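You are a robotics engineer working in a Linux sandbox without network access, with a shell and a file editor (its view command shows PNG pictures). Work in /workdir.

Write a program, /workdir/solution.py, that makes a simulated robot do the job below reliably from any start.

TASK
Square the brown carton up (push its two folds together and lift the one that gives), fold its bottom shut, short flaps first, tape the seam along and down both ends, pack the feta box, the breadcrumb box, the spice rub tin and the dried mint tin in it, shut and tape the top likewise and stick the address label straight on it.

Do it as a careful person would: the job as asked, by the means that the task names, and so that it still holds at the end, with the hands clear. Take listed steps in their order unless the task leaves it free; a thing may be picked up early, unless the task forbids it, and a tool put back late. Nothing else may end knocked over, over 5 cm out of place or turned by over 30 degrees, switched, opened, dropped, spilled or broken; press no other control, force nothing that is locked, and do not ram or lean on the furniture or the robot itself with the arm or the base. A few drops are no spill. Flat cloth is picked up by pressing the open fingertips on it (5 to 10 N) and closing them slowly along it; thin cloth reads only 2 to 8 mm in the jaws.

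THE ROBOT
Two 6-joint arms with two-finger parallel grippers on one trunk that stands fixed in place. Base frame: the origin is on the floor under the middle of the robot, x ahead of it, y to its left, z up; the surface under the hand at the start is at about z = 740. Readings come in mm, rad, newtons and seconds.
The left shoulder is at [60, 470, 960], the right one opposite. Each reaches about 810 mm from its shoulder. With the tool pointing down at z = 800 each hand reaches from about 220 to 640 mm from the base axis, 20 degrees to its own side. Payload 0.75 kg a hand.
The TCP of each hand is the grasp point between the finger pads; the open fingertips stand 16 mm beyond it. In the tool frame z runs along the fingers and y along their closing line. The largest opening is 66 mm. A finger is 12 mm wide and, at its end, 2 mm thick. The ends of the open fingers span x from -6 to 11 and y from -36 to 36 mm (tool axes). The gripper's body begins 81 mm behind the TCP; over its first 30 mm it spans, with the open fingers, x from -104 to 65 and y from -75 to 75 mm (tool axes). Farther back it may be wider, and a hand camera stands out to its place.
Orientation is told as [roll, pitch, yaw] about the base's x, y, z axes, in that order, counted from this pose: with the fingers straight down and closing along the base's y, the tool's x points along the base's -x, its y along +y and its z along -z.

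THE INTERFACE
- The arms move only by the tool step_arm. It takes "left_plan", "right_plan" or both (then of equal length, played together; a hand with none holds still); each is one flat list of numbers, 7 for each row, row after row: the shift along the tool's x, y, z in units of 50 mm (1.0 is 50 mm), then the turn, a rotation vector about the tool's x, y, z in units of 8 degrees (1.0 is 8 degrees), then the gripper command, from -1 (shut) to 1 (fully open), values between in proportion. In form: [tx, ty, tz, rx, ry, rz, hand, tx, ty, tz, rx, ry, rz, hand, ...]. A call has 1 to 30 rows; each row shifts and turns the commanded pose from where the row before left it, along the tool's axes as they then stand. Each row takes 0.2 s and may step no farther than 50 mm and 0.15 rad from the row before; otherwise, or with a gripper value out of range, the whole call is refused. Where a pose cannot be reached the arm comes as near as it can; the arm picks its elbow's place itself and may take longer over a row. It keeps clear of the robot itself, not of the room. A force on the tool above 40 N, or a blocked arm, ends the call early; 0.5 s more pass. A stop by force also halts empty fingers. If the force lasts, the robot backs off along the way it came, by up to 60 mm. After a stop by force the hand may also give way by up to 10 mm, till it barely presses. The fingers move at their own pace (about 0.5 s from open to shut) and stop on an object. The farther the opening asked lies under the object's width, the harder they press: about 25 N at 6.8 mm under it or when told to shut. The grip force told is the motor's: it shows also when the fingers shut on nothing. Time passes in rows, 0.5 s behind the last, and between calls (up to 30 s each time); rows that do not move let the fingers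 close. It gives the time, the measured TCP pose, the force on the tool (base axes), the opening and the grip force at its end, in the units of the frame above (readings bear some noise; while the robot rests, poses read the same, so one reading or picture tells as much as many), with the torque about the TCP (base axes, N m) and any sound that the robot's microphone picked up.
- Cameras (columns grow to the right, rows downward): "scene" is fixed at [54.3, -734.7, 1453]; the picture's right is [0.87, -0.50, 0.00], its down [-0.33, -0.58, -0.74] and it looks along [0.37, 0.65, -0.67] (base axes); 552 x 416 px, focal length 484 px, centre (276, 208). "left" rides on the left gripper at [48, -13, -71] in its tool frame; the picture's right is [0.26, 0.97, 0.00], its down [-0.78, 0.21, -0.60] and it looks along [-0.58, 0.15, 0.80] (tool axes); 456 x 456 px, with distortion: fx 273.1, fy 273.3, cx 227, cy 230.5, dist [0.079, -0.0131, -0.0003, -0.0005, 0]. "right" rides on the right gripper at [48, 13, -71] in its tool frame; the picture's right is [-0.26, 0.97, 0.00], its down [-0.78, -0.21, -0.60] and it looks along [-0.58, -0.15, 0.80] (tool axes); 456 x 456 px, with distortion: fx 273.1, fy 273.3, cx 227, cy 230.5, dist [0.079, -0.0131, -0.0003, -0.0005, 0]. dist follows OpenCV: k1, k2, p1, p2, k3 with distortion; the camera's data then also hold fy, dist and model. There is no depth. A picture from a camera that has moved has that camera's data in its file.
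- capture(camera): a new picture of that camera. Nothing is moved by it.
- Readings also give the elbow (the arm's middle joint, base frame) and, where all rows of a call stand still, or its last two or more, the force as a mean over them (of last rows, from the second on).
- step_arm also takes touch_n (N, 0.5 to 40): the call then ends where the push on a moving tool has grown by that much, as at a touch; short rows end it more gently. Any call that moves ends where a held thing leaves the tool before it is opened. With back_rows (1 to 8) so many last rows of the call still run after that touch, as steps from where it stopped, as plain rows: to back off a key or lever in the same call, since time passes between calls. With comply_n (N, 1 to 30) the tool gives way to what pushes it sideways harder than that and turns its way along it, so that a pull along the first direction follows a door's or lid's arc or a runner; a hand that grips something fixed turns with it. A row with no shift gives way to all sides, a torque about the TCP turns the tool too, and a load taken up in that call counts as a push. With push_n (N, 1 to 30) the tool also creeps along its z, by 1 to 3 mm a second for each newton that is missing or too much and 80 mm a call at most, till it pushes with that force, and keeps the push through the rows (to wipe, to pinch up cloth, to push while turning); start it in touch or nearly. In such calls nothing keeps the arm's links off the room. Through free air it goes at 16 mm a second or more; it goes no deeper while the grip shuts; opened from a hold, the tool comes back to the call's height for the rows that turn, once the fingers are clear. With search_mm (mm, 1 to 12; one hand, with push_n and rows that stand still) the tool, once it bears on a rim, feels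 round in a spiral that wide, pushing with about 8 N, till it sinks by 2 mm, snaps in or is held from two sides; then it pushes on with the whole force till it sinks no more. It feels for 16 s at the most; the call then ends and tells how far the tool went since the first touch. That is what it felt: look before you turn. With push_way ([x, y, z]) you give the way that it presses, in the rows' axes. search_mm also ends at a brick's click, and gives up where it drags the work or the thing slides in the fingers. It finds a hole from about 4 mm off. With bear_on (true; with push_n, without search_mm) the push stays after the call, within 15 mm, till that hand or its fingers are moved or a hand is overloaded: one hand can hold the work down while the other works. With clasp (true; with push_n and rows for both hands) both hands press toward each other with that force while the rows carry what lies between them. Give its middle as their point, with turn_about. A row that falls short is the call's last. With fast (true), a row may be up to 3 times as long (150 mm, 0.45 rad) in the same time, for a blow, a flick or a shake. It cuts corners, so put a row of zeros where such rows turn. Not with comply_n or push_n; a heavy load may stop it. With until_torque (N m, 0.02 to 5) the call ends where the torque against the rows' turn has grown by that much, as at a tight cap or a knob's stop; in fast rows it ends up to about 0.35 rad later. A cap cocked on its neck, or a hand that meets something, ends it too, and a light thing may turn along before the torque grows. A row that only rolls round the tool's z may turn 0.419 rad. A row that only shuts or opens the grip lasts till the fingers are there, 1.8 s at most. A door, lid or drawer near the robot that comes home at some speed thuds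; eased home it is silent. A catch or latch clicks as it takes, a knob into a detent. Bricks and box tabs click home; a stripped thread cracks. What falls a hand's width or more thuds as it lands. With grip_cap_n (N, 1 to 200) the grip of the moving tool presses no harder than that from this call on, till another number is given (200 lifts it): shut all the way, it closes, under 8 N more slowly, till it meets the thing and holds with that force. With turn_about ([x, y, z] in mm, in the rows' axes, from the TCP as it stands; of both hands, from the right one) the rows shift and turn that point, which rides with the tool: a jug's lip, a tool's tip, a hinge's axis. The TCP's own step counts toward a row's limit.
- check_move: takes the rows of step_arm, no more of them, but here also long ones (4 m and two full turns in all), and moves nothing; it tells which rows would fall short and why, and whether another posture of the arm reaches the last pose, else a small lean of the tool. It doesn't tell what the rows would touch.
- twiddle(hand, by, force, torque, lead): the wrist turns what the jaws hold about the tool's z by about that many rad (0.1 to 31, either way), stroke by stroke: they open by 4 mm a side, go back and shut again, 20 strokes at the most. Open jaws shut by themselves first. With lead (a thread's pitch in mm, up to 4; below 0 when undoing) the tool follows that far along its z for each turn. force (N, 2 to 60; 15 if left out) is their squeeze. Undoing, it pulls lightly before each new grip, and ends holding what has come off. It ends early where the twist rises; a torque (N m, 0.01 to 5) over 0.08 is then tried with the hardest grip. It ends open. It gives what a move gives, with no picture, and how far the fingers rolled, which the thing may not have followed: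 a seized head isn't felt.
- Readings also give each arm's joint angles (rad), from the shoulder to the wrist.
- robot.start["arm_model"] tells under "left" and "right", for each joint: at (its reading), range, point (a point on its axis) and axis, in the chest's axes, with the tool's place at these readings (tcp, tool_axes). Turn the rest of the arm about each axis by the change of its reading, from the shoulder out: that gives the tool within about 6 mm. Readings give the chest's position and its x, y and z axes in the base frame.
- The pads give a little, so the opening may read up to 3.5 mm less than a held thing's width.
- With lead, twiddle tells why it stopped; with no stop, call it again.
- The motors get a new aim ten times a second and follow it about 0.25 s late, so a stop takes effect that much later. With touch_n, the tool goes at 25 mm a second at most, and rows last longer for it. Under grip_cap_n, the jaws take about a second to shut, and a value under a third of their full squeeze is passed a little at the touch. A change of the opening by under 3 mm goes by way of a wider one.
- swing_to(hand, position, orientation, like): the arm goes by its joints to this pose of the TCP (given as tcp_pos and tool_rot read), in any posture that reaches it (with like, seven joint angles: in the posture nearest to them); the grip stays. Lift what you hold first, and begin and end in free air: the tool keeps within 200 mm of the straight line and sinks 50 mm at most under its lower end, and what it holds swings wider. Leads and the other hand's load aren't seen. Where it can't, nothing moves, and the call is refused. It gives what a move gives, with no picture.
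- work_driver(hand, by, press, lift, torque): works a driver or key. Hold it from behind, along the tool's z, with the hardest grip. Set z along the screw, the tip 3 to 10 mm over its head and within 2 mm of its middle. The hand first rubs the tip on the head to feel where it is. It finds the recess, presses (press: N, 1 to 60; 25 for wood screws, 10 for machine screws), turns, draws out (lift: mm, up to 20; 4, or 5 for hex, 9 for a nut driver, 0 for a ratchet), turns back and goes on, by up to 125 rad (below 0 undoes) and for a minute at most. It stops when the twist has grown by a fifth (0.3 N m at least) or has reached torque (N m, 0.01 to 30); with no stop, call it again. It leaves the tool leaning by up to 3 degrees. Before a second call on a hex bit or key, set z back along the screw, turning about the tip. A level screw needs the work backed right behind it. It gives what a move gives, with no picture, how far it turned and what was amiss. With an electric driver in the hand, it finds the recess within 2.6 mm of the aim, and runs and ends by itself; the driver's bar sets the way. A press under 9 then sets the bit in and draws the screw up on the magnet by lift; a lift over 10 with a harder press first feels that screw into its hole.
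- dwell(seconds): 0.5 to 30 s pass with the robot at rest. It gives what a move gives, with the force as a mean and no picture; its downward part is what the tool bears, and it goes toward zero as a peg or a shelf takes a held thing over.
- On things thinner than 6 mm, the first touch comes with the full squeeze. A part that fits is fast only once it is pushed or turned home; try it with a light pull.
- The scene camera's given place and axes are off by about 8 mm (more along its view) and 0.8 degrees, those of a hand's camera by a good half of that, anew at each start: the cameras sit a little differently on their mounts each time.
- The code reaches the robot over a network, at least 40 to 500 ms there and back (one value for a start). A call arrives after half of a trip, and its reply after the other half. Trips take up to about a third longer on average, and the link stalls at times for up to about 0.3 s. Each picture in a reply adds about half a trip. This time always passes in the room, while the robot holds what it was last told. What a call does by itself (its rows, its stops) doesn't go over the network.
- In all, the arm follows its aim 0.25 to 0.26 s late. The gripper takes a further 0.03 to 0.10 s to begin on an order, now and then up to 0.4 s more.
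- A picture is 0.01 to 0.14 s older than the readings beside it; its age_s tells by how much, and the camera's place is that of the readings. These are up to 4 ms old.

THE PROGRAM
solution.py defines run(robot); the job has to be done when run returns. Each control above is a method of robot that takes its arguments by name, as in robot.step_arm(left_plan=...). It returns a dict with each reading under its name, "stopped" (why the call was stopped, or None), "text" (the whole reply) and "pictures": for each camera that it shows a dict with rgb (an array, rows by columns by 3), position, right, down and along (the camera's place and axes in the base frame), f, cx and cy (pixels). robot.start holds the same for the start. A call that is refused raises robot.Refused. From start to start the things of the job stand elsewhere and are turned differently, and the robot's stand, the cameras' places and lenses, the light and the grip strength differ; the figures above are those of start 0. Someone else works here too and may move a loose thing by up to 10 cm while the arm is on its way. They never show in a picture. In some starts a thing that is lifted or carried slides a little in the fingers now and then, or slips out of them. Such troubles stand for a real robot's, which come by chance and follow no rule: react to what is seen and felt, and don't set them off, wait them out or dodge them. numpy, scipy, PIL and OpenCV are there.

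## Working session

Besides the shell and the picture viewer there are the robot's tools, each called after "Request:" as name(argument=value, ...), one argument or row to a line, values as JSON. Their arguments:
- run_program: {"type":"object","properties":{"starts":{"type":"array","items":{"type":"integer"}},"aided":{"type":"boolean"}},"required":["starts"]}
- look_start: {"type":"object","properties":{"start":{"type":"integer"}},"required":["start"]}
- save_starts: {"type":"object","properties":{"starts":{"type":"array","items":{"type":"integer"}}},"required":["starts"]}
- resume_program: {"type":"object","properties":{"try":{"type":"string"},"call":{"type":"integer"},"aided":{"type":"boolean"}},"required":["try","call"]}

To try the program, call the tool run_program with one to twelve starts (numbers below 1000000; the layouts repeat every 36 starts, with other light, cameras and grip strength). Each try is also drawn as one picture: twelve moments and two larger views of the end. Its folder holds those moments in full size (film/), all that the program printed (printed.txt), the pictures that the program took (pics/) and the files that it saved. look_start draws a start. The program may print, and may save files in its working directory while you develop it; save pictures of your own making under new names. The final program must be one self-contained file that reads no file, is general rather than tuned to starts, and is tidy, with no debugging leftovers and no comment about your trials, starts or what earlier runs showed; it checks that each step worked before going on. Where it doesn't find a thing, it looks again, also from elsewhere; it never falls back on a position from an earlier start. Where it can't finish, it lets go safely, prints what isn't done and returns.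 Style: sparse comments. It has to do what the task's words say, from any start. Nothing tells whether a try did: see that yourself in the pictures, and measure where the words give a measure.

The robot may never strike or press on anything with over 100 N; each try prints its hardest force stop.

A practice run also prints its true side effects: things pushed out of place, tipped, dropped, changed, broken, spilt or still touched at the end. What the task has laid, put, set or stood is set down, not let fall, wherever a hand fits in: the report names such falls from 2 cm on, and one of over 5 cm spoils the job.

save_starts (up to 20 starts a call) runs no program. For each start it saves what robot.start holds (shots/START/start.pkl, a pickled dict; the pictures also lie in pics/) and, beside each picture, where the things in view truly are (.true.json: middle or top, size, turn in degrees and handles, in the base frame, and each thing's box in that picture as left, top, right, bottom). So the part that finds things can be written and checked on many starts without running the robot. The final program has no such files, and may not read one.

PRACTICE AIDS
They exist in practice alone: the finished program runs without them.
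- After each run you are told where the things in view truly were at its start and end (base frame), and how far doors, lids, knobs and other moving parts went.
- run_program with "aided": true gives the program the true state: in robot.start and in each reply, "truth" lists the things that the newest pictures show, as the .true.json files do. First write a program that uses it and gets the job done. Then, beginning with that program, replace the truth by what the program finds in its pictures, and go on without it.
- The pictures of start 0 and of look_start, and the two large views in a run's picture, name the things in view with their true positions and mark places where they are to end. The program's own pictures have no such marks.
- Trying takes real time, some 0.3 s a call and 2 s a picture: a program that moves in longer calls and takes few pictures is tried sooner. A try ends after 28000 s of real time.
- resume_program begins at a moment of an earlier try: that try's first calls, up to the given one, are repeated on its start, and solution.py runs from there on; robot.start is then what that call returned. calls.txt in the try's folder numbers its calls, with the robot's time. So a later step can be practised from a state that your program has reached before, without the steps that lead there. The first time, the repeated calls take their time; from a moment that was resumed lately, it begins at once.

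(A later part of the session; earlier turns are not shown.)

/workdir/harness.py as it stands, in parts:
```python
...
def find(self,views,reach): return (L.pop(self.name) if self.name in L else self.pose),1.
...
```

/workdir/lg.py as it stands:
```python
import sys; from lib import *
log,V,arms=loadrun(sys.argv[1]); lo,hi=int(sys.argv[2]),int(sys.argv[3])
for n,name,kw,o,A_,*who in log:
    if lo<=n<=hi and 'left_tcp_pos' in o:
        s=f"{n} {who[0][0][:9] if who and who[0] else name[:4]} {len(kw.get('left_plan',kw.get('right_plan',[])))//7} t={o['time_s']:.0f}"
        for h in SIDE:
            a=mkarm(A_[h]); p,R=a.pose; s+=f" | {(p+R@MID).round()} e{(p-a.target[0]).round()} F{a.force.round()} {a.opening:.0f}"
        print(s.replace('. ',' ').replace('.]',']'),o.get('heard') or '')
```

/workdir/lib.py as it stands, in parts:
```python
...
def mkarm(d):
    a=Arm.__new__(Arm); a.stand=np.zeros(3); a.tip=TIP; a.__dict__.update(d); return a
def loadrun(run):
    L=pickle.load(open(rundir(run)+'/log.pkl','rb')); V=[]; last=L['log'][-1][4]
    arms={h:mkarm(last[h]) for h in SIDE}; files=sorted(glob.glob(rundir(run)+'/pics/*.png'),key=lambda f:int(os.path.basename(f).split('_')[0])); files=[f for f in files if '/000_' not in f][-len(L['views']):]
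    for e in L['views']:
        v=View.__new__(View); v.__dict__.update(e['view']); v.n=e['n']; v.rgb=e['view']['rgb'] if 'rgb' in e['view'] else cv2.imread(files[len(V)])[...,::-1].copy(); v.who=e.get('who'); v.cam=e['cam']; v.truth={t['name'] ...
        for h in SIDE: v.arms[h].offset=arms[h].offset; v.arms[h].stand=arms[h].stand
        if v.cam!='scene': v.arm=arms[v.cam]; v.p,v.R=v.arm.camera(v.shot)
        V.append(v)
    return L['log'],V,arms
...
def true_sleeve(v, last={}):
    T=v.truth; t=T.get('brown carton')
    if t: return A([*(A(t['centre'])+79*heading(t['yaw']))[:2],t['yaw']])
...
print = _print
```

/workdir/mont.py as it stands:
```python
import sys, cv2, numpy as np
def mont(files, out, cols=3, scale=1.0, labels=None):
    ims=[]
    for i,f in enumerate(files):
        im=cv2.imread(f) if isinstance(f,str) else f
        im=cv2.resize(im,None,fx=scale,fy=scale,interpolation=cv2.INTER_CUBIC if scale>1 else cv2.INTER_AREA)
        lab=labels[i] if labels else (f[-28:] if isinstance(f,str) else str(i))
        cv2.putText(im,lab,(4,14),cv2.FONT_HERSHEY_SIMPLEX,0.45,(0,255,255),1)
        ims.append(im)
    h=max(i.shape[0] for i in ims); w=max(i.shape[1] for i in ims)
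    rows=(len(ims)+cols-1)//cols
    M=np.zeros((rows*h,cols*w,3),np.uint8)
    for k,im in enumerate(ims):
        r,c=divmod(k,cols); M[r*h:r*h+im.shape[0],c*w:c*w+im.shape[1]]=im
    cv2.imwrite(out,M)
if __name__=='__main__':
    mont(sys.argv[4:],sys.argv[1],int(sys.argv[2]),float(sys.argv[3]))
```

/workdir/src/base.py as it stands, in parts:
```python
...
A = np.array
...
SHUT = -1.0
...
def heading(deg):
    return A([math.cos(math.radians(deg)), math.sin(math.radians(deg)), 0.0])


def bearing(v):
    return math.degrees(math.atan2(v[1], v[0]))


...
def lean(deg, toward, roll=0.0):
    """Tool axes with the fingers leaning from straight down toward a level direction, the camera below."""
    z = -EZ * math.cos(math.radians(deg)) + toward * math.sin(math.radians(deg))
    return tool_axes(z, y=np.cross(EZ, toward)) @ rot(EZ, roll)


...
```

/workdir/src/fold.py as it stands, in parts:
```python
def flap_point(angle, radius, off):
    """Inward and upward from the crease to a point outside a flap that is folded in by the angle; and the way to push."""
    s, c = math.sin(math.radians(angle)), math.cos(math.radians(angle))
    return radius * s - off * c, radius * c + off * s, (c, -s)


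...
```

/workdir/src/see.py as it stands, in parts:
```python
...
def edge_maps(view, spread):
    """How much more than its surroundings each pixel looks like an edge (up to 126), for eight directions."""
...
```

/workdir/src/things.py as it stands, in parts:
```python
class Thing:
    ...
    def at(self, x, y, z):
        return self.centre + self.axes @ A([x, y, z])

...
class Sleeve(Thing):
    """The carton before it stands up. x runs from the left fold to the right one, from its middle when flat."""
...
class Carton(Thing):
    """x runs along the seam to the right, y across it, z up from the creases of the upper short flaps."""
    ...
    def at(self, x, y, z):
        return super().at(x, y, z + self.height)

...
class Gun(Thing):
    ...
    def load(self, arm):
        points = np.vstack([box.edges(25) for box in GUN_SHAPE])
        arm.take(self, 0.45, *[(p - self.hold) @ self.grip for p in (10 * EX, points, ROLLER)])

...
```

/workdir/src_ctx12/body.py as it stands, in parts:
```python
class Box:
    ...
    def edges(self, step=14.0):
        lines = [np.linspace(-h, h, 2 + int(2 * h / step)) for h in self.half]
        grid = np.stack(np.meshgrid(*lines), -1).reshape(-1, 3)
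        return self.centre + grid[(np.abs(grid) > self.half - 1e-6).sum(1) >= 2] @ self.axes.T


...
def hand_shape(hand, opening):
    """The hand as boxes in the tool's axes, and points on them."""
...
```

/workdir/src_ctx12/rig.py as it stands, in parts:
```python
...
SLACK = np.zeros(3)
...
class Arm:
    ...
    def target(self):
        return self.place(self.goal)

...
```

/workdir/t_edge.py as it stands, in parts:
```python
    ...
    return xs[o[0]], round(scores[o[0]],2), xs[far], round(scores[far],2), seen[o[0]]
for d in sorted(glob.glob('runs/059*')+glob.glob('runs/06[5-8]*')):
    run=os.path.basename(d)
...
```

```bash
cd /workdir; cat > t_sq.py <<'E'
from lib import *
import glob
for d in sorted(glob.glob('runs/06[5-8]*')):
    run=os.path.basename(d)
    if not os.path.exists(d+'/ck_2.pkl') or not os.path.exists(d+'/log.pkl'): continue
    try: log,V,arms=loadrun(run)
    except Exception as e: continue
    who={n:(w[0][0] if w and w[0] else '') for n,name,kw,o,A_,*w in log}
    n2=pickle.load(open(d+'/ck_2.pkl','rb'))['n']
    groups=[];last=None
    for v in V:
        if v.n<n2 and who[v.n]=='inspect' and v.cam!='scene':
            if last is None or v.n-last>4: groups.append([])
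            groups[-1].append(v); last=v.n
    for g in ([groups[-1]] if '73' not in run else groups[:1]+groups[4:5]+groups[-1:]):
        t=[true_sleeve(v) for v in g if true_sleeve(v) is not None][0]
        s=f'{run} {len(g)} {t.round()}'
        for a in (66,72,78,84,90,92,96):
            guess=t+np.r_[-160*(math.cos(math.radians(a))+0.035)*heading(t[2])[:2],0]
            p,sc=Sleeve(guess,a).find(g,24); s+=f' {a}:{sc:.2f}'
            if a==92: s+=f'({(p-t).round()})'
        print(s,flush=True); edge_maps.cache_clear()
E
python3 t_sq.py
```

```text
065_start11 3 [ 406. -358.  -65.] 66:0.09 72:0.16 78:0.19 84:0.22 90:0.21 92:0.23([ 4. -1. -1.]) 96:0.20
065_start18 2 [ 412. -337.  -82.] 66:0.11 72:0.13 78:0.16 84:0.14 90:0.18 92:0.19([-0.  2.  1.]) 96:0.17
065_start2 2 [ 402. -359.  -67.] 66:0.12 72:0.11 78:0.15 84:0.17 90:0.18 92:0.18([-2. -5. -0.]) 96:0.17
065_start25 2 [ 419. -298.  -86.] 66:0.11 72:0.13 78:0.17 84:0.21 90:0.20 92:0.21([-2.  0.  0.]) 96:0.21
065_start26 2 [ 404. -333.  -81.] 66:0.10 72:0.14 78:0.18 84:0.18 90:0.22 92:0.21([ 1. -3. -1.]) 96:0.19
066_start10 3 [ 409. -341.  -71.] 66:0.11 72:0.14 78:0.24 84:0.20 90:0.25 92:0.26([-2. -6. -2.]) 96:0.27
066_start14 2 [ 416. -298.  -87.] 66:0.10 72:0.13 78:0.19 84:0.25 90:0.24 92:0.26([4. 2. 1.]) 96:0.24
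066_start15 3 [ 405. -362.  -66.] 66:0.10 72:0.10 78:0.13 84:0.19 90:0.19 92:0.21([-6. -4. -1.]) 96:0.19
066_start30 3 [ 408. -340.  -81.] 66:0.08 72:0.14 78:0.18 84:0.17 90:0.24 92:0.24([ 2.  2. -0.]) 96:0.22
066_start52 3 [ 407. -354.  -65.] 66:0.11 72:0.15 78:0.18 84:0.22 90:0.23 92:0.24([-0. -6. -1.]) 96:0.23
066_start54 2 [ 407. -337.  -81.] 66:0.10 72:0.13 78:0.17 84:0.16 90:0.20 92:0.21([1. 2. 1.]) 96:0.19
067_start72 3 [ 396. -348.  -73.] 66:0.12 72:0.10 78:0.16 84:0.17 90:0.23 92:0.25([0. 3. 0.]) 96:0.24
067_start78 3 [ 414. -339.  -70.] 66:0.11 72:0.11 78:0.19 84:0.20 90:0.24 92:0.26([-3.  3. -0.]) 96:0.29
067_start91 2 [ 413. -337.  -80.] 66:0.10 72:0.14 78:0.19 84:0.16 90:0.20 92:0.20([2. 2. 1.]) 96:0.17
068_start72 3 [ 400. -347.  -73.] 66:0.11 72:0.09 78:0.16 84:0.18 90:0.23 92:0.25([0. 2. 0.]) 96:0.24
068_start73 3 [ 405. -343.  -72.] 66:0.14 72:0.19 78:0.27 84:0.20 90:0.24 92:0.26([-2. -5. -1.]) 96:0.26Traceback (most recent call last):
  File "/workdir/t_sq.py", line 16, in <module>
    t=[true_sleeve(v) for v in g if true_sleeve(v) is not None][0]
      ~~~~~~~~~~~~~~~~~~~~~~~~~~~~~~~~~~~~~~~~~~~~~~~~~~~~~~~~~^^^
IndexError: list index out of range
```

```bash
cd /workdir; cat src/fold.py; awk '$1+0>760 && $1+0<890' runs/068_start73/notes.txt; python3 lg.py 068_start73 767 812
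```

```text
def flap_point(angle, radius, off):
    """Inward and upward from the crease to a point outside a flap that is folded in by the angle; and the way to push."""
    s, c = math.sin(math.radians(angle)), math.cos(math.radians(angle))
    return radius * s - off * c, radius * c + off * s, (c, -s)


def fold_short_flaps(rig, box):
    """Leaves the left hand pinning the left flap, and the carton with it."""
    left, right = rig.left, rig.right

    def fold(side, R, angle, off=4.0, force=0.0):
        inward, up, _ = flap_point(angle, np.interp(angle, [0, 100], [55, 38]), off)
        return at(box.at(side * (115 - inward), 28 + 4 * side, up), R, SHUT, -EZ * force, UNDER)

    tools = {}
    for arm, side, options in ((left, -1, [(k, h, 0) for k in (58, 64) for h in (0, 10, -10, 20, -20, -30)]),
                               (right, 1, [(k, h, 30) for k in (44, 38) for h in (156, 168, 144)])):
        poses = {(k, h, r): lean(k, heading(box.turn + h), r) for k, h, r in options}
        pick, q = rig.choose(arm, {o: [fold(side, R, 0, 35), fold(side, R, 50), fold(side, R, 110)] for o, R in poses.items()})
        tools[side] = poses[pick]
        rig.travel(arm, q, SHUT)
    rig.both([tuple(fold(s, tools[s], 0, 16) for s in (-1, 1))], 15)
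    rig.settle(left, right, tolerance=2.0)
    rig.both([tuple(fold(s, tools[s], a) for s in (-1, 1)) for a in range(0, 101, 10)], 10)
    rig.go(left, fold(-1, tools[-1], 110, force=15), speed=4)
    rig.go(right, *[fold(1, tools[1], a, 7) for a in (85, 70, 55)], fold(1, tools[1], 55, 30), speed=12)


def crease_short_flap(rig, box, side):
    """Holds the flap far down for a while, so that it stays flat."""
    right = rig.right

    def press(roll, angle, off=6.0, force=0.0):
        inward, up, (a, b) = flap_point(angle, np.interp(angle, [100, 155], [40, 31]), off)
        R = lean(np.interp(angle, [100, 155], [24, 13]), -side * box.e, roll)
        return at(box.at(side * (115 - inward), 0, up), R, SHUT, (EZ * b - side * box.e * a) * force, MID)

    ways = {roll: [press(roll, 55, 25), press(roll, 100), press(roll, 155)] for roll in (45, -45, 135, -135)}
    roll, q = rig.choose(right, ways, ('carton', 'table'), enough=7)
    rig.travel(right, q, SHUT, but=['carton'])
    rig.settle(right, tolerance=2.0)
    rig.go(right, *[press(roll, a, force=5) for a in range(55, 156, 10)], speed=10)
    rig.call('dwell', seconds=7)
    rig.go(right, *[press(roll, a, 8) for a in range(145, 70, -10)], speed=8)
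    rig.go(right, right.here()._replace(p=right.target[0] + EZ * 70))


def unpin(rig, box):
    p, R = rig.left.target
    rig.go(rig.left, Stop(p + EZ * 14, R), Stop(p + EZ * 45 - box.e * 10, R), Stop(p + EZ * 60 - box.e * 80, R), speed=12)


def back_left_wall(rig, box):
    left = rig.left
    ways = {(k, h, roll): [at(box.at(-118.5 - gap, 0, -22), lean(k, heading(box.turn + h), roll), SHUT, tip=MID)
                           for gap in (45, 12, 1)] for roll in (0, -90) for k in (90, 82, 74) for h in (0, -15, -30, -45)}
    pick, q = rig.choose(left, ways, ('carton', 'arm'))
    rig.travel(left, q, SHUT, but=['carton'])
    rig.go(left, ways[pick][1])
    rig.settle(left, tolerance=2.0)
    rig.go(left, ways[pick][2], speed=6)


def long_flap_stop(box, side, R, angle, off=0.0, force=None):
    outside = np.interp(angle, [-60, 0, 90], [10, 5, 3.5]) + off
    inward, up, (a, b) = flap_point(angle, np.interp(angle, [-60, 0, 90], [80, 68, 58]), outside)
    force = np.interp(angle, [-50, 0, 25, 90], [1, 2, 5, 5]) if force is None else force
    return at(box.at(-50 - 4 * side, side * (80 - inward), up + 4.3), R, SHUT, (EZ * b - side * box.n * a) * force, A([6, 0, 15.5]))


def reach_long_flap(rig, box, side, start):
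    """Takes a hand to the outside of its flap; returns the tool's axes."""
    arm = rig.left if side > 0 else rig.right
    options = [(k, h) for k in (56, 62, 68) for h in (-14, -4, -24, -34, 4)] if side > 0 else [(48, 163), (42, 150)]
    ways = {}
    for k, h in options:
        R = lean(k, heading(box.turn + h))
        ready = long_flap_stop(box, side, R, start, 22, 0)
        ways[k, h] = [ready._replace(p=ready.p + EZ * 45), ready] + [long_flap_stop(box, side, R, a) for a in (start, 45, 90)]
    pick, q = rig.choose(arm, ways, ('carton', 'flaps', 'table', 'arm'))
    rig.travel(arm, q, SHUT, but=['carton'])
    rig.go(arm, ways[pick][1])
    rig.settle(arm, tolerance=2.0)
    return ways[pick][1].R


def fold_long_flaps(rig, box):
    """Both at once, so that the carton stays where it is."""
    rig.world['flaps'] = box.long_flaps() + box.block(LID)
    try:
        front, back = [reach_long_flap(rig, box, side, start) for side, start in zip((-1, 1), box.long)]
    finally:
        del rig.world['flaps']

    def pair(angles, *args):
        return long_flap_stop(box, 1, back, angles[1], *args), long_flap_stop(box, -1, front, angles[0], *args)

    rig.both([pair(np.maximum(box.long, a)) for a in np.linspace(min(box.long), 30, 7)], 10)
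    if max(abs(arm.miss @ box.n) for arm in (rig.left, rig.right)) > 18:
        rig.both([pair(box.long, 22, 0)], 10)
        raise Failed('the long flaps are stuck')
    rig.both([pair(np.maximum(box.long, a)) for a in np.linspace(38, 90, 7)], 10)
    rig.call('dwell', seconds=5)
    rig.both([pair((a, a), 5, 0) for a in range(88, 40, -9)], 9)
    rig.both([tuple(Stop(arm.target[0] + EZ * 40 + box.e * s, arm.target[1]) for arm, s in ((rig.left, -20), (rig.right, 90)))])
    box.long = [52.0] * 2


def flatten_short_flaps(rig, box):
    rig.world['carton'], rig.world['flaps'] = box.block(85), box.long_flaps()
    try:
        fold_short_flaps(rig, box)
        crease_short_flap(rig, box, 1)
        unpin(rig, box)
        back_left_wall(rig, box)
        crease_short_flap(rig, box, -1)
        withdraw(rig, rig.left, -box.e * 30)
    finally:
        del rig.world['flaps']
    box.short = [90.0] * 2


def fold_flaps(rig, box):
    for _ in range(4):
        centre_up(rig, box)
        if max(box.long) < 30:
            with recovering(rig):
                flatten_short_flaps(rig, box)
            inspect(rig, box)
        if min(box.short) > 75 or max(box.long) >= 30:
            with recovering(rig):
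                fold_long_flaps(rig, box)
            inspect(rig, box)
            if min(box.long) > 30:
                return
    raise Failed(f'the {box.side} flaps do not fold')


def spread_long_flaps(rig, box):
    """Bends both long flaps outward, to let a hand in."""
    def stop(side, R, angle, off=0.0, force=0.0):
        inward, up, (a, b) = flap_point(angle, np.interp(angle, [-85, 0], [58, 64]), -4 - off)
        return at(box.at(-40 - 4 * side, side * (80 - inward), up + 4.3), R, SHUT, (side * box.n * a - EZ * b) * force, MID)

    rig.world['carton'] = box.walls()
    tools = {}
    for arm, side, options in ((rig.left, 1, [(k, h) for k in (46, 52, 58, 40) for h in (0, 10, -10, 20, -20)]),
                               (rig.right, -1, [(k, h) for k in (20, 30, 10) for h in (180, 160, 135, 90)])):
        ways = {}
        for k, h in options:
            R = lean(k, heading(box.turn + h))
            ready = stop(side, R, 0, 18)
            ways[k, h] = [ready._replace(p=ready.p + EZ * 50), ready] + [stop(side, R, a) for a in (0, -45, -90)]
        pick, q = rig.choose(arm, ways, ('arm',))
        tools[side] = ways[pick][1].R
        rig.travel(arm, q, SHUT)

    def pair(*args):
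        return tuple(stop(side, tools[side], *args) for side in (1, -1))

    rig.both([pair(0, 18)], 15)
    rig.settle(rig.left, rig.right, tolerance=2.0)
    rig.both([pair(a, 0, 4) for a in range(0, -91, -18)], 10)
    rig.call('dwell', seconds=6)
    rig.both([pair(a, 6) for a in (-75, -60, -45)], 9)
    rig.both([tuple(Stop(arm.target[0] + EZ * 70, arm.target[1]) for arm in (rig.left, rig.right))])
    box.long = [SPREAD] * 2


def open_wide(rig, box):
    for _ in range(3):
        centre_up(rig, box)
        with recovering(rig):
            spread_long_flaps(rig, box)
        inspect(rig, box)
        if max(box.long) < -35:
            return
    raise Failed('the long flaps do not stay out of the way')
761 see dried mint tin 1 0.84 [ 423. -190.   39.] mv=0 err=-0,1,0.0
765 see carton 2 0.36 [ 385. -221.  -51.] mv=0 err=-2,0,-0.1 [0.0, 0.0] [-51.0, -57.0] -49 -54 0 0
799 see carton 2 0.30 [ 386. -220.  -51.] mv=0 err=-1,0,-0.1 [90.0, 90.0] [-51.0, -57.0] -49 -54 86 87
813 see carton 2 0.31 [ 500. -167.  -68.] mv=1 err=-3,0,0.1 [90.0, 90.0] [-51.0, -45.0] -51 -43 86 87
831 see carton 2 0.30 [ 395. -215.  -53.] mv=0 err=-2,0,-0.3 [90.0, 90.0] [-51.0, -45.0] -51 -43 86 87
866 see carton 2 0.30 [ 396. -216.  -52.] mv=0 err=-1,0,-0.2 [90.0, 90.0] [-51.0, -45.0] -51 -43 87 87
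880 see carton 2 0.27 [ 395. -216.  -52.] mv=2 err=-2,-0,0.2 [90.0, 90.0] [54.0, 51.0] 50 51 87 88
889 see tape gun 1 0.89 [ 431. -729.   -5.] mv=0 err=-2,-2,-0.2
767 fold_shor 14 t=1623 | [310 -90 900] e[-2  0  0] F[ 1 -2  3] 0 | [ 276 -287 1152] e[-1  1  3] F[ 1  1 -2] 66 
768 fold_shor 13 t=1626 | [308 -91 897] e[-5 -0 -3] F[-0 -0  1] 0 | [ 507 -313  902] e[2 1 3] F[3 0 2] 0 
769 fold_shor 2 t=1627 | [ 322 -104  900] e[-2  1  0] F[-4  8  2] 0 | [ 495 -299  901] e[ 1 -0  3] F[11 -0 -1] 0 
770 fold_shor 1 t=1628 | [ 324 -106  898] e[-0 -1 -2] F[-3  8  2] 0 | [ 494 -298  900] e[1 1 1] F[10 -0 -1] 0 
771 fold_shor 12 t=1631 | [ 361 -149  855] e[ 3 -2 12] F[ 2 -3  6] 0 | [ 462 -253  847] e[2 3 6] F[1 1 8] 0 
772 fold_shor 3 t=1632 | [ 358 -143  828] e[ 0  3 -8] F[ 3 -6 17] 0 | [ 462 -254  847] e[2 3 6] F[1 1 8] 0 
773 fold_shor 6 t=1634 | [ 357 -143  827] e[ 0  4 -9] F[ 2 -3 16] 0 | [ 471 -271  895] e[-0  0  1] F[-2  1 -5] 0 
774 crease_sh 4 t=1636 | [ 357 -143  827] e[ 0  4 -9] F[ 4 -4 16] 0 | [ 446 -296  886] e[1 0 2] F[-1 -1 -5] 0 
775 crease_sh 1 t=1636 | [ 357 -143  827] e[ 0  4 -9] F[ 3 -2 17] 0 | [ 446 -296  886] e[1 0 2] F[11  2 -0] 0 
776 crease_sh 1 t=1637 | [ 357 -143  827] e[ 0  4 -9] F[ 2 -2 17] 0 | [ 445 -297  884] e[-0 -1 -0] F[3 2 3] 0 
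777 crease_sh 12 t=1640 | [ 357 -143  827] e[ 0  4 -9] F[ 6 -6 14] 0 | [ 444 -294  814] e[-1  3 -1] F[4 6 5] 0 
778 crease_sh 0 t=1648 | [ 357 -143  827] e[-0  4 -9] F[ 3 -4 15] 0 | [ 444 -294  814] e[-1  3 -1] F[2 6 1] 0 
779 crease_sh 8 t=1650 | [ 357 -143  827] e[-0  4 -9] F[ 2 -3 17] 0 | [ 434 -283  860] e[-0 -1  2] F[-2  0 -4] 0 
780 crease_sh 3 t=1651 | [ 357 -143  827] e[-0  4 -8] F[ 3 -2 16] 0 | [ 434 -283  930] e[ 0 -1  1] F[-1 -0 -5] 0 
781 unpin 12 t=1654 | [307 -84 897] e[-0 -0  1] F[ 2 -9 -3] 0 | [ 435 -284  933] e[ 1 -2  4] F[ 0  1 -3] 0 
782 back_left 5 t=1656 | [ 287 -101  939] e[-1  1 -1] F[ 0 -1  2] 0 | [ 436 -284  933] e[ 2 -2  5] F[ 0  2 -3] 0 
783 back_left 0 t=1658 | [ 256 -119  894] e[ 0  0 -0] F[-1 -2  3] 0 | [ 436 -284  934] e[ 2 -2  5] F[ 2  1 -1] 0 
784 back_left 9 t=1660 | [281 -93 818] e[-2  0 -1] F[-3  5  5] 0 | [ 436 -284  935] e[ 2 -2  6] F[ 2  1 -2] 0 
785 back_left 2 t=1661 | [ 303 -118  817] e[-1  1 -1] F[-4  6  4] 0 | [ 436 -284  935] e[ 2 -2  6] F[ 3  2 -2] 0 
786 back_left 2 t=1662 | [ 309 -126  816] e[-1  1 -3] F[-5 10  5] 0 | [ 436 -284  935] e[ 2 -2  6] F[ 2  0 -1] 0 
787 crease_sh 17 t=1666 | [ 310 -127  816] e[-0  1 -2] F[-4  6  5] 0 | [ 324 -145  886] e[-1  1  2] F[1 2 2] 0 
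788 crease_sh 1 t=1667 | [ 310 -127  816] e[-0  1 -2] F[-4  6  4] 0 | [ 324 -145  884] e[-1  0 -0] F[-1  0  2] 0 
789 crease_sh 12 t=1670 | [ 310 -127  817] e[-0  0 -2] F[-4  7  5] 0 | [ 327 -147  815] e[ 3 -2  0] F[ 6 -1  2] 0 
790 crease_sh 0 t=1678 | [ 310 -127  816] e[-1 -0 -2] F[-5  7  5] 0 | [ 327 -147  815] e[ 2 -1 -0] F[ 6 -1  2] 0 
791 crease_sh 8 t=1680 | [ 310 -127  816] e[-1 -0 -2] F[-2  5  4] 0 | [ 337 -159  860] e[1 0 1] F[-1 -1 -5] 0 
792 crease_sh 3 t=1681 | [ 310 -127  816] e[-1 -0 -2] F[-2  5  4] 0 | [ 336 -160  929] e[ 0 -0  0] F[ 0 -0 -5] 0 
793 withdraw 3 t=1682 | [ 294 -104  820] e[ 2 -0  2] F[ 5 -6 -7] 0 | [ 337 -160  930] e[ 1 -0  2] F[-0 -0 -5] 0 
794 inspect 9 t=1685 | [ 293 -104  820] e[1 0 2] F[ 5 -6 -6] 0 | [ 277 -288 1151] e[ 0 -0  2] F[ 0  2 -4] 66 
795 inspect 9 t=1687 | [ 359 -139  944] e[0 2 0] F[ 1  2 -5] 66 | [ 277 -288 1152] e[-0 -0  3] F[ 1  2 -3] 66 
796 inspect 0 t=1688 | [ 371 -135  980] e[-0  0  1] F[-1  1 -5] 66 | [ 277 -288 1152] e[-0 -0  3] F[ 2  1 -2] 66 
797 inspect 9 t=1691 | [ 288  -41 1109] e[1 2 3] F[-2  2 -6] 66 | [ 277 -287 1153] e[-0 -0  4] F[ 2  2 -1] 66 
800 reach_lon 17 t=1696 | [ 287  -42 1112] e[-1  2  6] F[ 1 -0 -3] 66 | [ 234 -285  918] e[ 2 -0  1] F[1 0 3] 0 
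801 reach_lon 2 t=1697 | [ 287  -41 1113] e[-1  3  7] F[ 1 -2 -2] 66 | [ 236 -286  874] e[ 4 -1  3] F[ 1 -0  4] 0 
802 reach_lon 1 t=1698 | [ 287  -41 1113] e[-1  3  7] F[ 1 -2 -1] 66 | [ 232 -285  871] e[-0  0 -0] F[ 2 -1  3] 0 
803 reach_lon 11 t=1701 | [478 -76 910] e[-0 -0  1] F[ 2 -2  4] 0 | [ 231 -284  871] e[-1  0 -1] F[-1 -0  3] 0 
804 reach_lon 2 t=1702 | [479 -75 865] e[0 1 1] F[ 3 -2  2] 0 | [ 230 -285  870] e[-2  0 -1] F[-0 -2  3] 0 
805 fold_long 17 t=1706 | [ 378 -152  898] e[-13  -5  -7] F[ 2 -2  3] 0 | [ 316 -215  905] e[-0  1 -0] F[-9 -4  4] 0 
806 fold_long 7 t=1708 | [ 368 -164  848] e[-1  2 -2] F[-1  3  9] 0 | [ 334 -199  845] e[-5 -2 -5] F[-3 -2  4] 0 
807 fold_long 0 t=1713 | [ 368 -165  848] e[-1  1 -2] F[-2  3  8] 0 | [ 334 -199  843] e[-5 -2 -7] F[-2 -1  2] 0 
808 fold_long 11 t=1716 | [ 386 -152  902] e[ 1 -0  3] F[ 1 -3 -4] 0 | [ 322 -211  899] e[0 0 0] F[ 7  3 -3] 0 
809 fold_long 4 t=1718 | [ 373 -136  941] e[0 1 2] F[ 7 -8 -3] 0 | [ 379 -279  941] e[-0  2  2] F[-8  0 -0] 0 
810 inspect 15 t=1721 | [ 373 -135  942] e[-0  1  3] F[ 6 -8 -2] 0 | [ 278 -288 1149] e[ 0 -1 -0] F[ 1  0 -4] 66 
811 inspect 9 t=1724 | [ 287  -43 1107] e[-1  1  1] F[-0  2 -6] 66 | [ 278 -288 1150] e[ 0 -1  1] F[ 1 -0 -4] 66 
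```

```bash
cd /workdir; cat src/base.py | sed -n 1,60p; cat > t_flap.py <<'E'
from lib import *
box=Carton((390,-216,-52),'top')
def probe(fn):
    for side,hand,opts in ((1,'left',[(56,-14),(62,-4),(56,-24),(68,-34)]),(-1,'right',[(48,163),(42,150)])):
        pts=np.vstack([b.edges(2) for b in hand_shape(hand,0)[0]])
        for k,h in opts:
            R=lean(k,heading(box.turn+h)); s=f'{hand} {k},{h}:'
            for a,off in ((-57,22),(-57,0),(-45,0),(-30,0),(-15,0),(0,0),(30,0),(60,0),(90,0)):
                st=fn(box,side,R,a,off); P=(st.p+pts@R.T-box.at(0,side*82,4))@box.axes
                P=P[np.abs(P[:,0])<116]; out=P[:,1]*side; r=np.hypot(out,P[:,2]); ang=-np.degrees(np.arctan2(out,P[:,2]))
                m=r<80
                s+=f' {a}/{off}:r{r.min():.0f},c{(ang[m]+np.degrees(1.75/r[m])).max() if m.any() else np.nan:.0f}'
            print(s)
probe(long_flap_stop)
def new(box, side, R, angle, off=0.0, force=None):
    outside = np.interp(angle, [-60, 0, 90], [16, 7, 3.5]) + off
    inward, up, (a, b) = flap_point(angle, np.interp(angle, [-60, 0, 90], [68, 63, 58]), outside)
    return at(box.at(-50 - 4 * side, side * (80 - inward), up + 4.3), R, SHUT, SLACK, A([6, 0, 15.5]))
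print(); probe(new)
E
python3 t_flap.py; grep -h "see carton" runs/06[5-8]*/notes.txt | grep "\[90.0, 90.0\] \[[45]" | awk '{print $6,$7,$8,$9,$(NF-3),$(NF-2)}' | column -c 200
```

```text
import collections
import contextlib
import copy
import functools
import itertools
import math
import numpy as np
import cv2
from scipy.spatial.transform import Rotation as Rot
from scipy.ndimage import map_coordinates
from scipy.optimize import least_squares

A = np.array
TABLE = 740.0
DOWN = np.diag([-1.0, 1.0, -1.0])
EX, EY, EZ = np.eye(3)
TIP, MID, UNDER = (A([x, 0.0, 15.5]) for x in (-1.5, 3.75, 9.0))
SHUT = -1.0
SIDE = {'left': -1.0, 'right': 1.0}
Q_LO = A([-3.054, -1.815, 0.2, -3.054, -1.832, -3.054])
Q_HI = A([3.054, 1.221, 3.106, 3.054, 2.199, 3.054])
UPPER, BEND, FORE, HAND = math.hypot(300, 60), math.atan2(60, 300), 300.0, 199.8


def unit(v):
    v = np.asarray(v, float)
    return v / (np.linalg.norm(v) + 1e-12)


def rot(axis, deg):
    return cv2.Rodrigues(unit(axis) * math.radians(deg))[0]


def rotvec(R):
    return Rot.from_matrix(R).as_rotvec()


def from_rotvec(v):
    return cv2.Rodrigues(np.asarray(v, float))[0]


def tool_axes(z, y=None, x=None):
    z = unit(z)
    if y is None:
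        y = np.cross(z, x)
    y = unit(np.asarray(y, float) - z * np.dot(y, z))
    return np.column_stack([np.cross(y, z), y, z])


def heading(deg):
    return A([math.cos(math.radians(deg)), math.sin(math.radians(deg)), 0.0])


def bearing(v):
    return math.degrees(math.atan2(v[1], v[0]))


def wrap(deg, period=360):
    return (deg + period / 2) % period - period / 2

left 56,-14: -57/22:r76,c-59 -57/0:r73,c-45 -45/0:r71,c-35 -30/0:r69,c-21 -15/0:r67,c-7 0/0:r65,c7 30/0:r61,c33 60/0:r48,c63 90/0:r29,c91
left 62,-4: -57/22:r67,c-50 -57/0:r65,c-38 -45/0:r66,c-28 -30/0:r68,c-15 -15/0:r66,c-1 0/0:r65,c14 30/0:r61,c39 60/0:r48,c64 90/0:r34,c92
left 56,-24: -57/22:r80,c-72 -57/0:r74,c-52 -45/0:r72,c-40 -30/0:r69,c-25 -15/0:r67,c-11 0/0:r65,c4 30/0:r61,c33 60/0:r45,c62 90/0:r23,c91
left 68,-34: -57/22:r80,cnan -57/0:r74,c-55 -45/0:r72,c-42 -30/0:r69,c-27 -15/0:r67,c-12 0/0:r65,c3 30/0:r57,c33 60/0:r34,c63 90/0:r9,c92
right 48,163: -57/22:r71,c-21 -57/0:r74,c-47 -45/0:r72,c-38 -30/0:r69,c-23 -15/0:r67,c-9 0/0:r65,c5 30/0:r61,c33 60/0:r47,c62 90/0:r20,c91
right 42,150: -57/22:r79,c-72 -57/0:r75,c-49 -45/0:r73,c-39 -30/0:r70,c-25 -15/0:r68,c-11 0/0:r66,c4 30/0:r61,c32 60/0:r53,c62 90/0:r26,c91

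left 56,-14: -57/22:r66,c-48 -57/0:r61,c-35 -45/0:r62,c-30 -30/0:r61,c-20 -15/0:r60,c-7 0/0:r60,c6 30/0:r58,c32 60/0:r47,c62 90/0:r29,c91
left 62,-4: -57/22:r57,c-42 -57/0:r53,c-31 -45/0:r55,c-25 -30/0:r59,c-14 -15/0:r60,c-2 0/0:r60,c13 30/0:r58,c39 60/0:r46,c63 90/0:r34,c92
left 56,-24: -57/22:r71,c-51 -57/0:r64,c-40 -45/0:r63,c-33 -30/0:r61,c-23 -15/0:r60,c-10 0/0:r60,c3 30/0:r58,c31 60/0:r44,c62 90/0:r23,c91
left 68,-34: -57/22:r71,c-63 -57/0:r64,c-47 -45/0:r63,c-38 -30/0:r61,c-27 -15/0:r60,c-13 0/0:r60,c1 30/0:r55,c31 60/0:r34,c62 90/0:r9,c92
right 48,163: -57/22:r58,c-13 -57/0:r64,c-7 -45/0:r62,c-30 -30/0:r61,c-20 -15/0:r61,c-8 0/0:r60,c5 30/0:r58,c32 60/0:r47,c62 90/0:r20,c91
right 42,150: -57/22:r70,c-31 -57/0:r64,c-40 -45/0:r64,c-31 -30/0:r62,c-23 -15/0:r61,c-10 0/0:r61,c4 30/0:r58,c31 60/0:r52,c61 90/0:r26,c91bash: column: command not found
```

```bash
cd /workdir; cat > t_flap.py <<'E'
from lib import *
box=Carton((390,-216,-52),'top')
def probe(fn,off0):
    for side,hand,opts in ((1,'left',[(56,-14),(62,-4),(56,-24),(68,-34)]),(-1,'right',[(48,163),(42,150)])):
        pts=np.vstack([b.edges(2) for b in hand_shape(hand,0)[0]]); loc=pts.copy()
        for k,h in opts:
            R=lean(k,heading(box.turn+h)); s=f'{hand} {k},{h}:'
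            for a,off in ((-54,off0),(-54,0),(-45,0),(-30,0),(-15,0),(0,0)):
                st=fn(box,side,R,a,off); P=(st.p+pts@R.T-box.at(0,side*82,4))@box.axes
                k_=np.abs(P[:,0])<116; P=P[k_]; z=loc[k_,2]; out=P[:,1]*side; r=np.hypot(out,P[:,2]); ang=-np.degrees(np.arctan2(out,P[:,2]))
                m=(r<80)&(z>-36); b=(z<=-36)
                s+=f' {a}/{off}:r{r[z>-36].min():.0f},c{(ang[m]+np.degrees(1.75/r[m])).max() if m.any() else np.nan:.0f},b{r[b].min():.0f}@{ang[b][r[b].argmin()]:.0f}'
            print(s)
probe(long_flap_stop,22)
def new(box, side, R, angle, off=0.0, force=None):
    outside = np.interp(angle, [-60, 0, 90], [14, 6, 3.5]) + off
    inward, up, (a, b) = flap_point(angle, np.interp(angle, [-60, 0, 90], [74, 65, 58]), outside)
    return at(box.at(-50 - 4 * side, side * (80 - inward), up + 4.3), R, SHUT, SLACK, A([6, 0, 15.5]))
print(); probe(new,25)
E
python3 t_flap.py; python3 - <<'E'
from lib import *
import glob
for d in sorted(glob.glob('runs/06[5-8]*')):
    if not os.path.exists(d+'/ck_8.pkl'): continue
    log=pickle.load(open(d+'/log.pkl','rb'))['log']
    n7=pickle.load(open(d+'/ck_7.pkl','rb'))['n']
    r=[e for e in log if e[0]>n7 and e[5]==['fold_long_flaps']][0]
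    n=r[0]; a=mkarm(r[4]['left']); R=a.target[1]; b=mkarm(r[4]['right']).target[1]
    L=[l for l in open(d+'/notes.txt') if ' see carton' in l]
    after=[l for l in L if int(l.split()[0])>n][0]; before=[l for l in L if int(l.split()[0])<n][-1]
    print(d[5:],round(math.degrees(math.acos(-R[2,2]))),round(bearing(R[:,2])+52),'|',round(math.degrees(math.acos(-b[2,2]))),round(bearing(b[:,2])+52),' '.join(before.split()[5:]),'->',' '.join(after.split()[5:9]))
E
```

```text
left 56,-14: -54/22:r75,c-57,b79@-65 -54/0:r73,c-43,b77@-49 -45/0:r71,c-35,b78@-39 -30/0:r69,c-21,b79@-24 -15/0:r67,c-7,b80@-10 0/0:r65,c7,b80@4
left 62,-4: -54/22:r67,c-48,b67@-66 -54/0:r65,c-36,b66@-47 -45/0:r66,c-28,b67@-36 -30/0:r68,c-15,b70@-19 -15/0:r66,c-1,b73@-3 0/0:r65,c14,b75@-5
left 56,-24: -54/22:r79,c-68,b88@-68 -54/0:r74,c-48,b86@-54 -45/0:r72,c-40,b85@-45 -30/0:r69,c-25,b84@-31 -15/0:r67,c-11,b83@-17 0/0:r65,c4,b80@-3
left 68,-34: -54/22:r80,c-71,b95@-77 -54/0:r74,c-52,b89@-64 -45/0:r72,c-42,b86@-56 -30/0:r69,c-27,b81@-42 -15/0:r67,c-12,b76@-27 0/0:r65,c3,b70@-13
right 48,163: -54/22:r78,c-61,b74@-25 -54/0:r74,c-45,b84@-46 -45/0:r72,c-38,b86@-37 -30/0:r69,c-23,b87@-24 -15/0:r67,c-9,b88@-10 0/0:r65,c5,b88@2
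right 42,150: -54/22:r78,c-68,b91@-35 -54/0:r75,c-47,b97@-49 -45/0:r73,c-39,b97@-41 -30/0:r70,c-25,b98@-29 -15/0:r68,c-11,b96@-17 0/0:r66,c4,b94@-5

left 56,-14: -54/25:r72,c-54,b75@-71 -54/0:r67,c-39,b71@-52 -45/0:r67,c-32,b73@-42 -30/0:r65,c-21,b75@-26 -15/0:r63,c-7,b76@-11 0/0:r62,c7,b77@4
left 62,-4: -54/25:r63,c-47,b63@-73 -54/0:r59,c-33,b60@-50 -45/0:r60,c-27,b62@-38 -30/0:r63,c-15,b65@-20 -15/0:r63,c-1,b69@-3 0/0:r62,c14,b72@-6
left 56,-24: -54/25:r77,c-60,b85@-73 -54/0:r69,c-43,b80@-56 -45/0:r67,c-37,b80@-47 -30/0:r65,c-24,b80@-32 -15/0:r63,c-11,b79@-18 0/0:r62,c3,b77@-4
left 68,-34: -54/25:r77,c-69,b93@-82 -54/0:r69,c-50,b84@-67 -45/0:r67,c-41,b82@-59 -30/0:r65,c-26,b77@-44 -15/0:r63,c-13,b73@-29 0/0:r62,c2,b68@-14
right 48,163: -54/25:r75,c-54,b66@-28 -54/0:r69,c-40,b78@-48 -45/0:r67,c-34,b80@-39 -30/0:r65,c-22,b83@-25 -15/0:r63,c-9,b84@-11 0/0:r62,c5,b85@2
right 42,150: -54/25:r75,c-56,b83@-38 -54/0:r70,c-41,b91@-51 -45/0:r68,c-38,b92@-43 -30/0:r66,c-23,b93@-30 -15/0:r64,c-10,b93@-18 0/0:r63,c4,b91@-6
065_start18 56 -34 | 48 163 [ 384. -220. -52.] mv=1 err=-0,3,0.8 [90.0, 90.0] [-51.0, -60.0] -50 -57 86 86 -> [ 384. -220. -52.]
065_start2 56 -25 | 48 162 [ 382. -234. -53.] mv=0 err=-2,-2,0.3 [90.0, 90.0] [-51.0, -60.0] -50 -57 87 86 -> [ 382. -234. -53.]
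065_start26 56 -26 | 48 162 [ 386. -222. -54.] mv=1 err=1,-1,-0.1 [90.0, 90.0] [-51.0, -60.0] -52 -56 86 86 -> [ 388. -222. -53.]
066_start10 56 -25 | 48 162 [ 386. -222. -53.] mv=0 err=0,-2,-0.6 [90.0, 90.0] [-51.0, -60.0] -52 -55 86 86 -> [ 387. -223. -54.]
066_start14 56 -25 | 48 162 [ 391. -212. -53.] mv=0 err=3,3,1.0 [90.0, 90.0] [-54.0, -57.0] -52 -55 87 86 -> [ 391. -213. -53.]
066_start15 56 -34 | 48 163 [ 389. -230. -52.] mv=2 err=-5,-1,0.8 [90.0, 90.0] [-54.0, -60.0] -53 -57 87 87 -> [ 390. -230. -52.]
066_start52 56 -34 | 48 163 [ 387. -222. -52.] mv=0 err=-0,-2,0.0 [90.0, 90.0] [-51.0, -60.0] -51 -56 86 86 -> [ 388. -223. -52.]
066_start54 56 -34 | 48 163 [ 392. -218. -52.] mv=0 err=0,2,0.6 [90.0, 90.0] [-51.0, -60.0] -50 -56 86 86 -> [ 392. -219. -52.]
067_start78 56 -34 | 48 163 [ 394. -214. -52.] mv=1 err=-1,0,0.8 [90.0, 90.0] [-54.0, -57.0] -53 -60 87 87 -> [ 396. -215. -53.]
067_start91 56 -25 | 48 162 [ 388. -212. -53.] mv=1 err=-2,4,0.1 [90.0, 90.0] [-42.0, -60.0] -51 -56 86 86 -> [ 390. -214. -53.]
068_start72 56 -25 | 48 162 [ 395. -210. -53.] mv=1 err=-1,2,0.6 [90.0, 90.0] [-54.0, -60.0] -53 -58 87 86 -> [ 396. -211. -53.]
068_start73 56 -33 | 48 164 [ 386. -220. -51.] mv=0 err=-1,0,-0.1 [90.0, 90.0] [-51.0, -57.0] -49 -54 86 87 -> [ 500. -167. -68.]
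068_start76 56 -25 | 48 162 [ 391. -215. -53.] mv=0 err=-1,-3,-0.7 [90.0, 90.0] [-51.0, -60.0] -51 -57 87 86 -> [ 392. -216. -53.]
068_start77 56 -35 | 48 163 [ 384. -217. -53.] mv=1 err=6,2,0.7 [90.0, 90.0] [-51.0, -57.0] -52 -56 87 87 -> [ 385. -218. -53.]
068_start80 56 -25 | 48 162 [ 392. -218. -53.] mv=0 err=-1,1,0.3 [90.0, 90.0] [-54.0, -57.0] -52 -56 87 87 -> [ 392. -219. -54.]
068_start81 56 -34 | 48 163 [ 389. -219. -52.] mv=0 err=4,1,0.6 [90.0, 90.0] [-51.0, -60.0] -50 -56 86 86 -> [ 390. -219. -52.]
068_start84 56 -26 | 48 161 [ 386. -219. -54.] mv=0 err=1,-1,-0.4 [90.0, 90.0] [-48.0, -60.0] -49 -57 87 86 -> [ 387. -220. -54.]
068_start92 56 -35 | 48 162 [ 384. -217. -53.] mv=1 err=-1,2,0.8 [90.0, 90.0] [-54.0, -57.0] -50 -53 86 87 -> [ 385. -217. -53.]
```

```bash
cd /workdir; cp -r src src_ctx13
sed -i "s/\[(48,163),(42,150)\]/[(48,163),(45,156),(44,160),(42,150)]/; s/\[74, 65, 58\]/[75, 66, 58]/; s/\[14, 6, 3.5\]/[12, 5, 3.5]/; s/probe(new,25)/probe(new,23)/" t_flap.py; python3 t_flap.py | tail -8; cat harness.py; cat hall.sh
```

```text
left 56,-14: -54/23:r72,c-52,b75@-68 -54/0:r68,c-39,b73@-50 -45/0:r67,c-33,b74@-40 -30/0:r65,c-20,b76@-25 -15/0:r64,c-7,b78@-10 0/0:r63,c7,b78@4
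left 62,-4: -54/23:r63,c-46,b63@-69 -54/0:r60,c-33,b61@-48 -45/0:r61,c-26,b63@-37 -30/0:r64,c-14,b67@-19 -15/0:r64,c-1,b71@-3 0/0:r63,c14,b73@-5
left 56,-24: -54/23:r76,c-58,b84@-71 -54/0:r69,c-44,b81@-55 -45/0:r68,c-37,b81@-46 -30/0:r66,c-24,b81@-31 -15/0:r64,c-10,b80@-17 0/0:r63,c4,b78@-3
left 68,-34: -54/23:r77,c-66,b92@-80 -54/0:r69,c-49,b85@-66 -45/0:r68,c-40,b82@-57 -30/0:r66,c-26,b78@-43 -15/0:r64,c-12,b73@-28 0/0:r63,c3,b68@-13
right 48,163: -54/23:r74,c-53,b68@-25 -54/0:r69,c-40,b79@-47 -45/0:r68,c-34,b81@-38 -30/0:r66,c-22,b84@-24 -15/0:r64,c-8,b85@-11 0/0:r63,c6,b86@2
right 45,156: -54/23:r75,c-53,b77@-31 -54/0:r70,c-42,b86@-49 -45/0:r68,c-36,b88@-40 -30/0:r66,c-22,b89@-27 -15/0:r65,c-9,b89@-14 0/0:r63,c5,b89@-2
right 44,160: -54/23:r76,c-53,b75@-26 -54/0:r70,c-40,b84@-46 -45/0:r68,c-35,b86@-38 -30/0:r66,c-22,b88@-25 -15/0:r65,c-9,b89@-12 0/0:r64,c5,b89@1
right 42,150: -54/23:r75,c-53,b86@-35 -54/0:r70,c-44,b92@-50 -45/0:r69,c-37,b93@-42 -30/0:r67,c-22,b94@-29 -15/0:r65,c-10,b94@-17 0/0:r64,c4,b92@-5
"""Kinematic run over layouts: harness.py FIRST LAST layouts... [-v]"""
exec(open('/workdir/lib.py').read())
import io, warnings, contextlib as cl; warnings.simplefilter("ignore")
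LAY=pickle.load(open('/workdir/lay0.pkl','rb')); verbose='-v' in sys.argv
start=pickle.load(open('/workdir/shots/0/start.pkl','rb'))
def stack():
    f=sys._getframe(1); S={}
    while f: S.setdefault(f.f_code.co_name,f); f=f.f_back
    return S
class Fake:
    Refused=type('Refused',(Exception,),{}); start=start; rows=0; held={}
    def reply(s):
        o=dict(start); o['stopped']=None; S=stack(); o['heard']='snap' if 'draw_tape' in S and rig.right.push@rig.right.push==0 else 'rip'; o['time_s']=s.rows*.2
        for h,a in rig.arms.items():
            q=a.goal-a.offset+A([0,.03,0,0,0,0])*(h=='right' and 'roll' in S and 'draw_tape' in S and 'x' in S['draw_tape'].f_locals); o[h+'_joint angles']=np.insert(q,2,0).tolist(); p,R=chain(h,q)[:2]
            if 'fingers' in S and S['fingers'].f_locals['arm'] is a: s.held[h]=21 if 'take_gun' in S else S['pick_up'].f_locals['item'].size[1]-1 if 'pick_up' in S else 0
            if a.grip>-.99: s.held[h]=0
            o[h+'_tcp_pos']=p.tolist(); o[h+'_tool_rot']=Rot.from_matrix(R@DOWN).as_euler('xyz').tolist(); o[h+'_opening']=max(33*(a.grip+1),s.held.get(h,0))
        return o
    def step_arm(s,**k): s.rows+=max(len(v)//7 for n,v in k.items() if n.endswith('plan'))+4; return s.reply()
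    def swing_to(s,**k): s.rows+=6; return s.reply()
    def dwell(s,seconds): s.rows+=5*seconds; return s.reply()
SKIP=('play','go','both','settle','travel','fingers','point_camera','lookouts','choose','<listcomp>','withdraw','stack','who','check','inspect','locate','__exit__')
def who(): return [n for n in stack() if n not in SKIP][0]
class HRig(Rig):
    def look(s,arm): s.robot.rows+=3; s.pics+=1; return 1
    def choose(s,arm,options,but=('carton','table','arm'),enough=12.):
        o,q=Rig.choose(s,arm,options,but,enough); sc=s.rate(arm,options[o],but)[0]
        if verbose: print('   pick',who(),arm.hand,round(sc),o,np.degrees(q).round())
        if sc<float(os.environ.get("SC",5)): s.notes.append(f'{who()}:{arm.hand[0]}={sc:.0f}')
        return o,q
    def play(s,plans,rest=0):
        n=max(map(len,plans.values())); worst={}; w=who(); S=stack()
        skip={'carton'}|{f.f_locals[k].name for f in S.values() for k in ('item','gun','label') if f.f_code.co_name in ('pick_up','set_down','take_gun','reach_gun','lay_gun_down','take_label') and k in f.f_locals}|{'flaps'}
        for i in sorted({*range(0,n,3),n-1}):
            B={}
            for a in s.arms.values():
                q,g=plans[a][min(i,len(plans[a])-1)][:2] if a in plans else (a.goal,a.grip); B[a.hand]=arm_shape(a,q,g)
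                if a not in plans: continue
                P=B[a.hand][1][:-len(a.held)] if 0 else B[a.hand][1]
                D={k:clearance(P,b) for k,b in s.world.items() if k not in skip and not (a.load and w in ('set_down','pick_up'))}; D['lim']=a.ease(q)+2*('travel' in S)*9; D['deck']=clearance(arm_shape(a,q,1.)[1],[DECK])
                for k,d in D.items(): worst[a.hand[0]+':'+k[:6]]=min(worst.get(a.hand[0]+':'+k[:6],1e3),round(d))
            worst['hands']=min(worst.get('hands',1e3),round(clearance(B['left'][1],B['right'][0])))
        for k,d in worst.items():
            if d<(1 if 'lim' in k else 4): s.bad[w+':'+k]=min(s.bad.get(w+':'+k,99),d)
        return Rig.play(s,plans,rest)
def calibrate(rig):
    rig.swing_to(rig.left,PARKED); rig.swing_to(rig.right,np.radians(SURVEY['right'][-1])); rig.robot.rows+=200; return []
def find(self,views,reach): return (L.pop(self.name) if self.name in L else self.pose),1.
for C in (Sleeve,Carton,Item,Gun,Label): C.find=find
Sleeve.gauge=Carton.gauge=lambda s,v:1.
gun_error=lambda *a:(0,0); shows_tape=lambda *a:True
def leaflet_boxes(views):
    p=L.get('leaflet',(L['foot'],-280,0)); return [span((0,10),(-215,215),(0,330)).moved(A([*p[:2],TABLE]),rot(EZ,p[2])@rot(EY,36))]
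_drag,_os=drag,open_sleeve
def drag(rig,sleeve,goal,ways): rig.notes.append(f'drag{len(ways)}{(goal.pose-sleeve.pose).round().astype(int)}'); _drag(rig,sleeve,goal,ways)
def open_sleeve(rig,sleeve,plan,offset): rig.notes.append(f'{plan[0][:2]}/{plan[1]}>{plan[2].at(-198,0,0)[:2].round().astype(int)}{plan[3][:2]}'.replace(', ',',')); _os(rig,sleeve,plan,offset)
_lg=lay_gun_down
def lay_gun_down(rig,gun,pose): _lg(rig,gun,pose)
if os.environ.get('X'): exec(open('/workdir/'+os.environ['X']).read())
args=[int(a) for a in sys.argv[1:] if a!='-v']
for s in args[2:]:
    L=dict(LAY[s]); robot=Fake(); rig=HRig(robot); rig.notes=[]; rig.bad={}; rig.pics=0; job=Job(rig); t0=time.time(); out=io.StringIO()
    try:
        with cl.redirect_stdout(sys.stdout if verbose else out):
            for k,(name,step) in enumerate(job.steps()):
                if k<args[1]: step()
                if k<args[0]: rig.notes,rig.bad=[],{}
            if args[1]>9: job.clear_hands()
        res='ok'
    except Failed as e: res=f'FAILED {e}'
    except Exception: traceback.print_exc(limit=-3); res='EXC'
    print(s,res,f't={robot.rows*.2:.0f} p={rig.pics} cpu={time.time()-t0:.0f}',*rig.notes,*[f'{k}={d}' for k,d in rig.bad.items()],*set(out.getvalue().splitlines()),flush=True)
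#!/bin/bash
cd /workdir; export OMP_NUM_THREADS=1 OPENBLAS_NUM_THREADS=1; a=$1; b=$2; shift 2; S=${@:-$(seq 0 35)}
echo $S | tr ' ' '\n' | xargs -P2 -n2 python3 harness.py $a $b | sort -n
```

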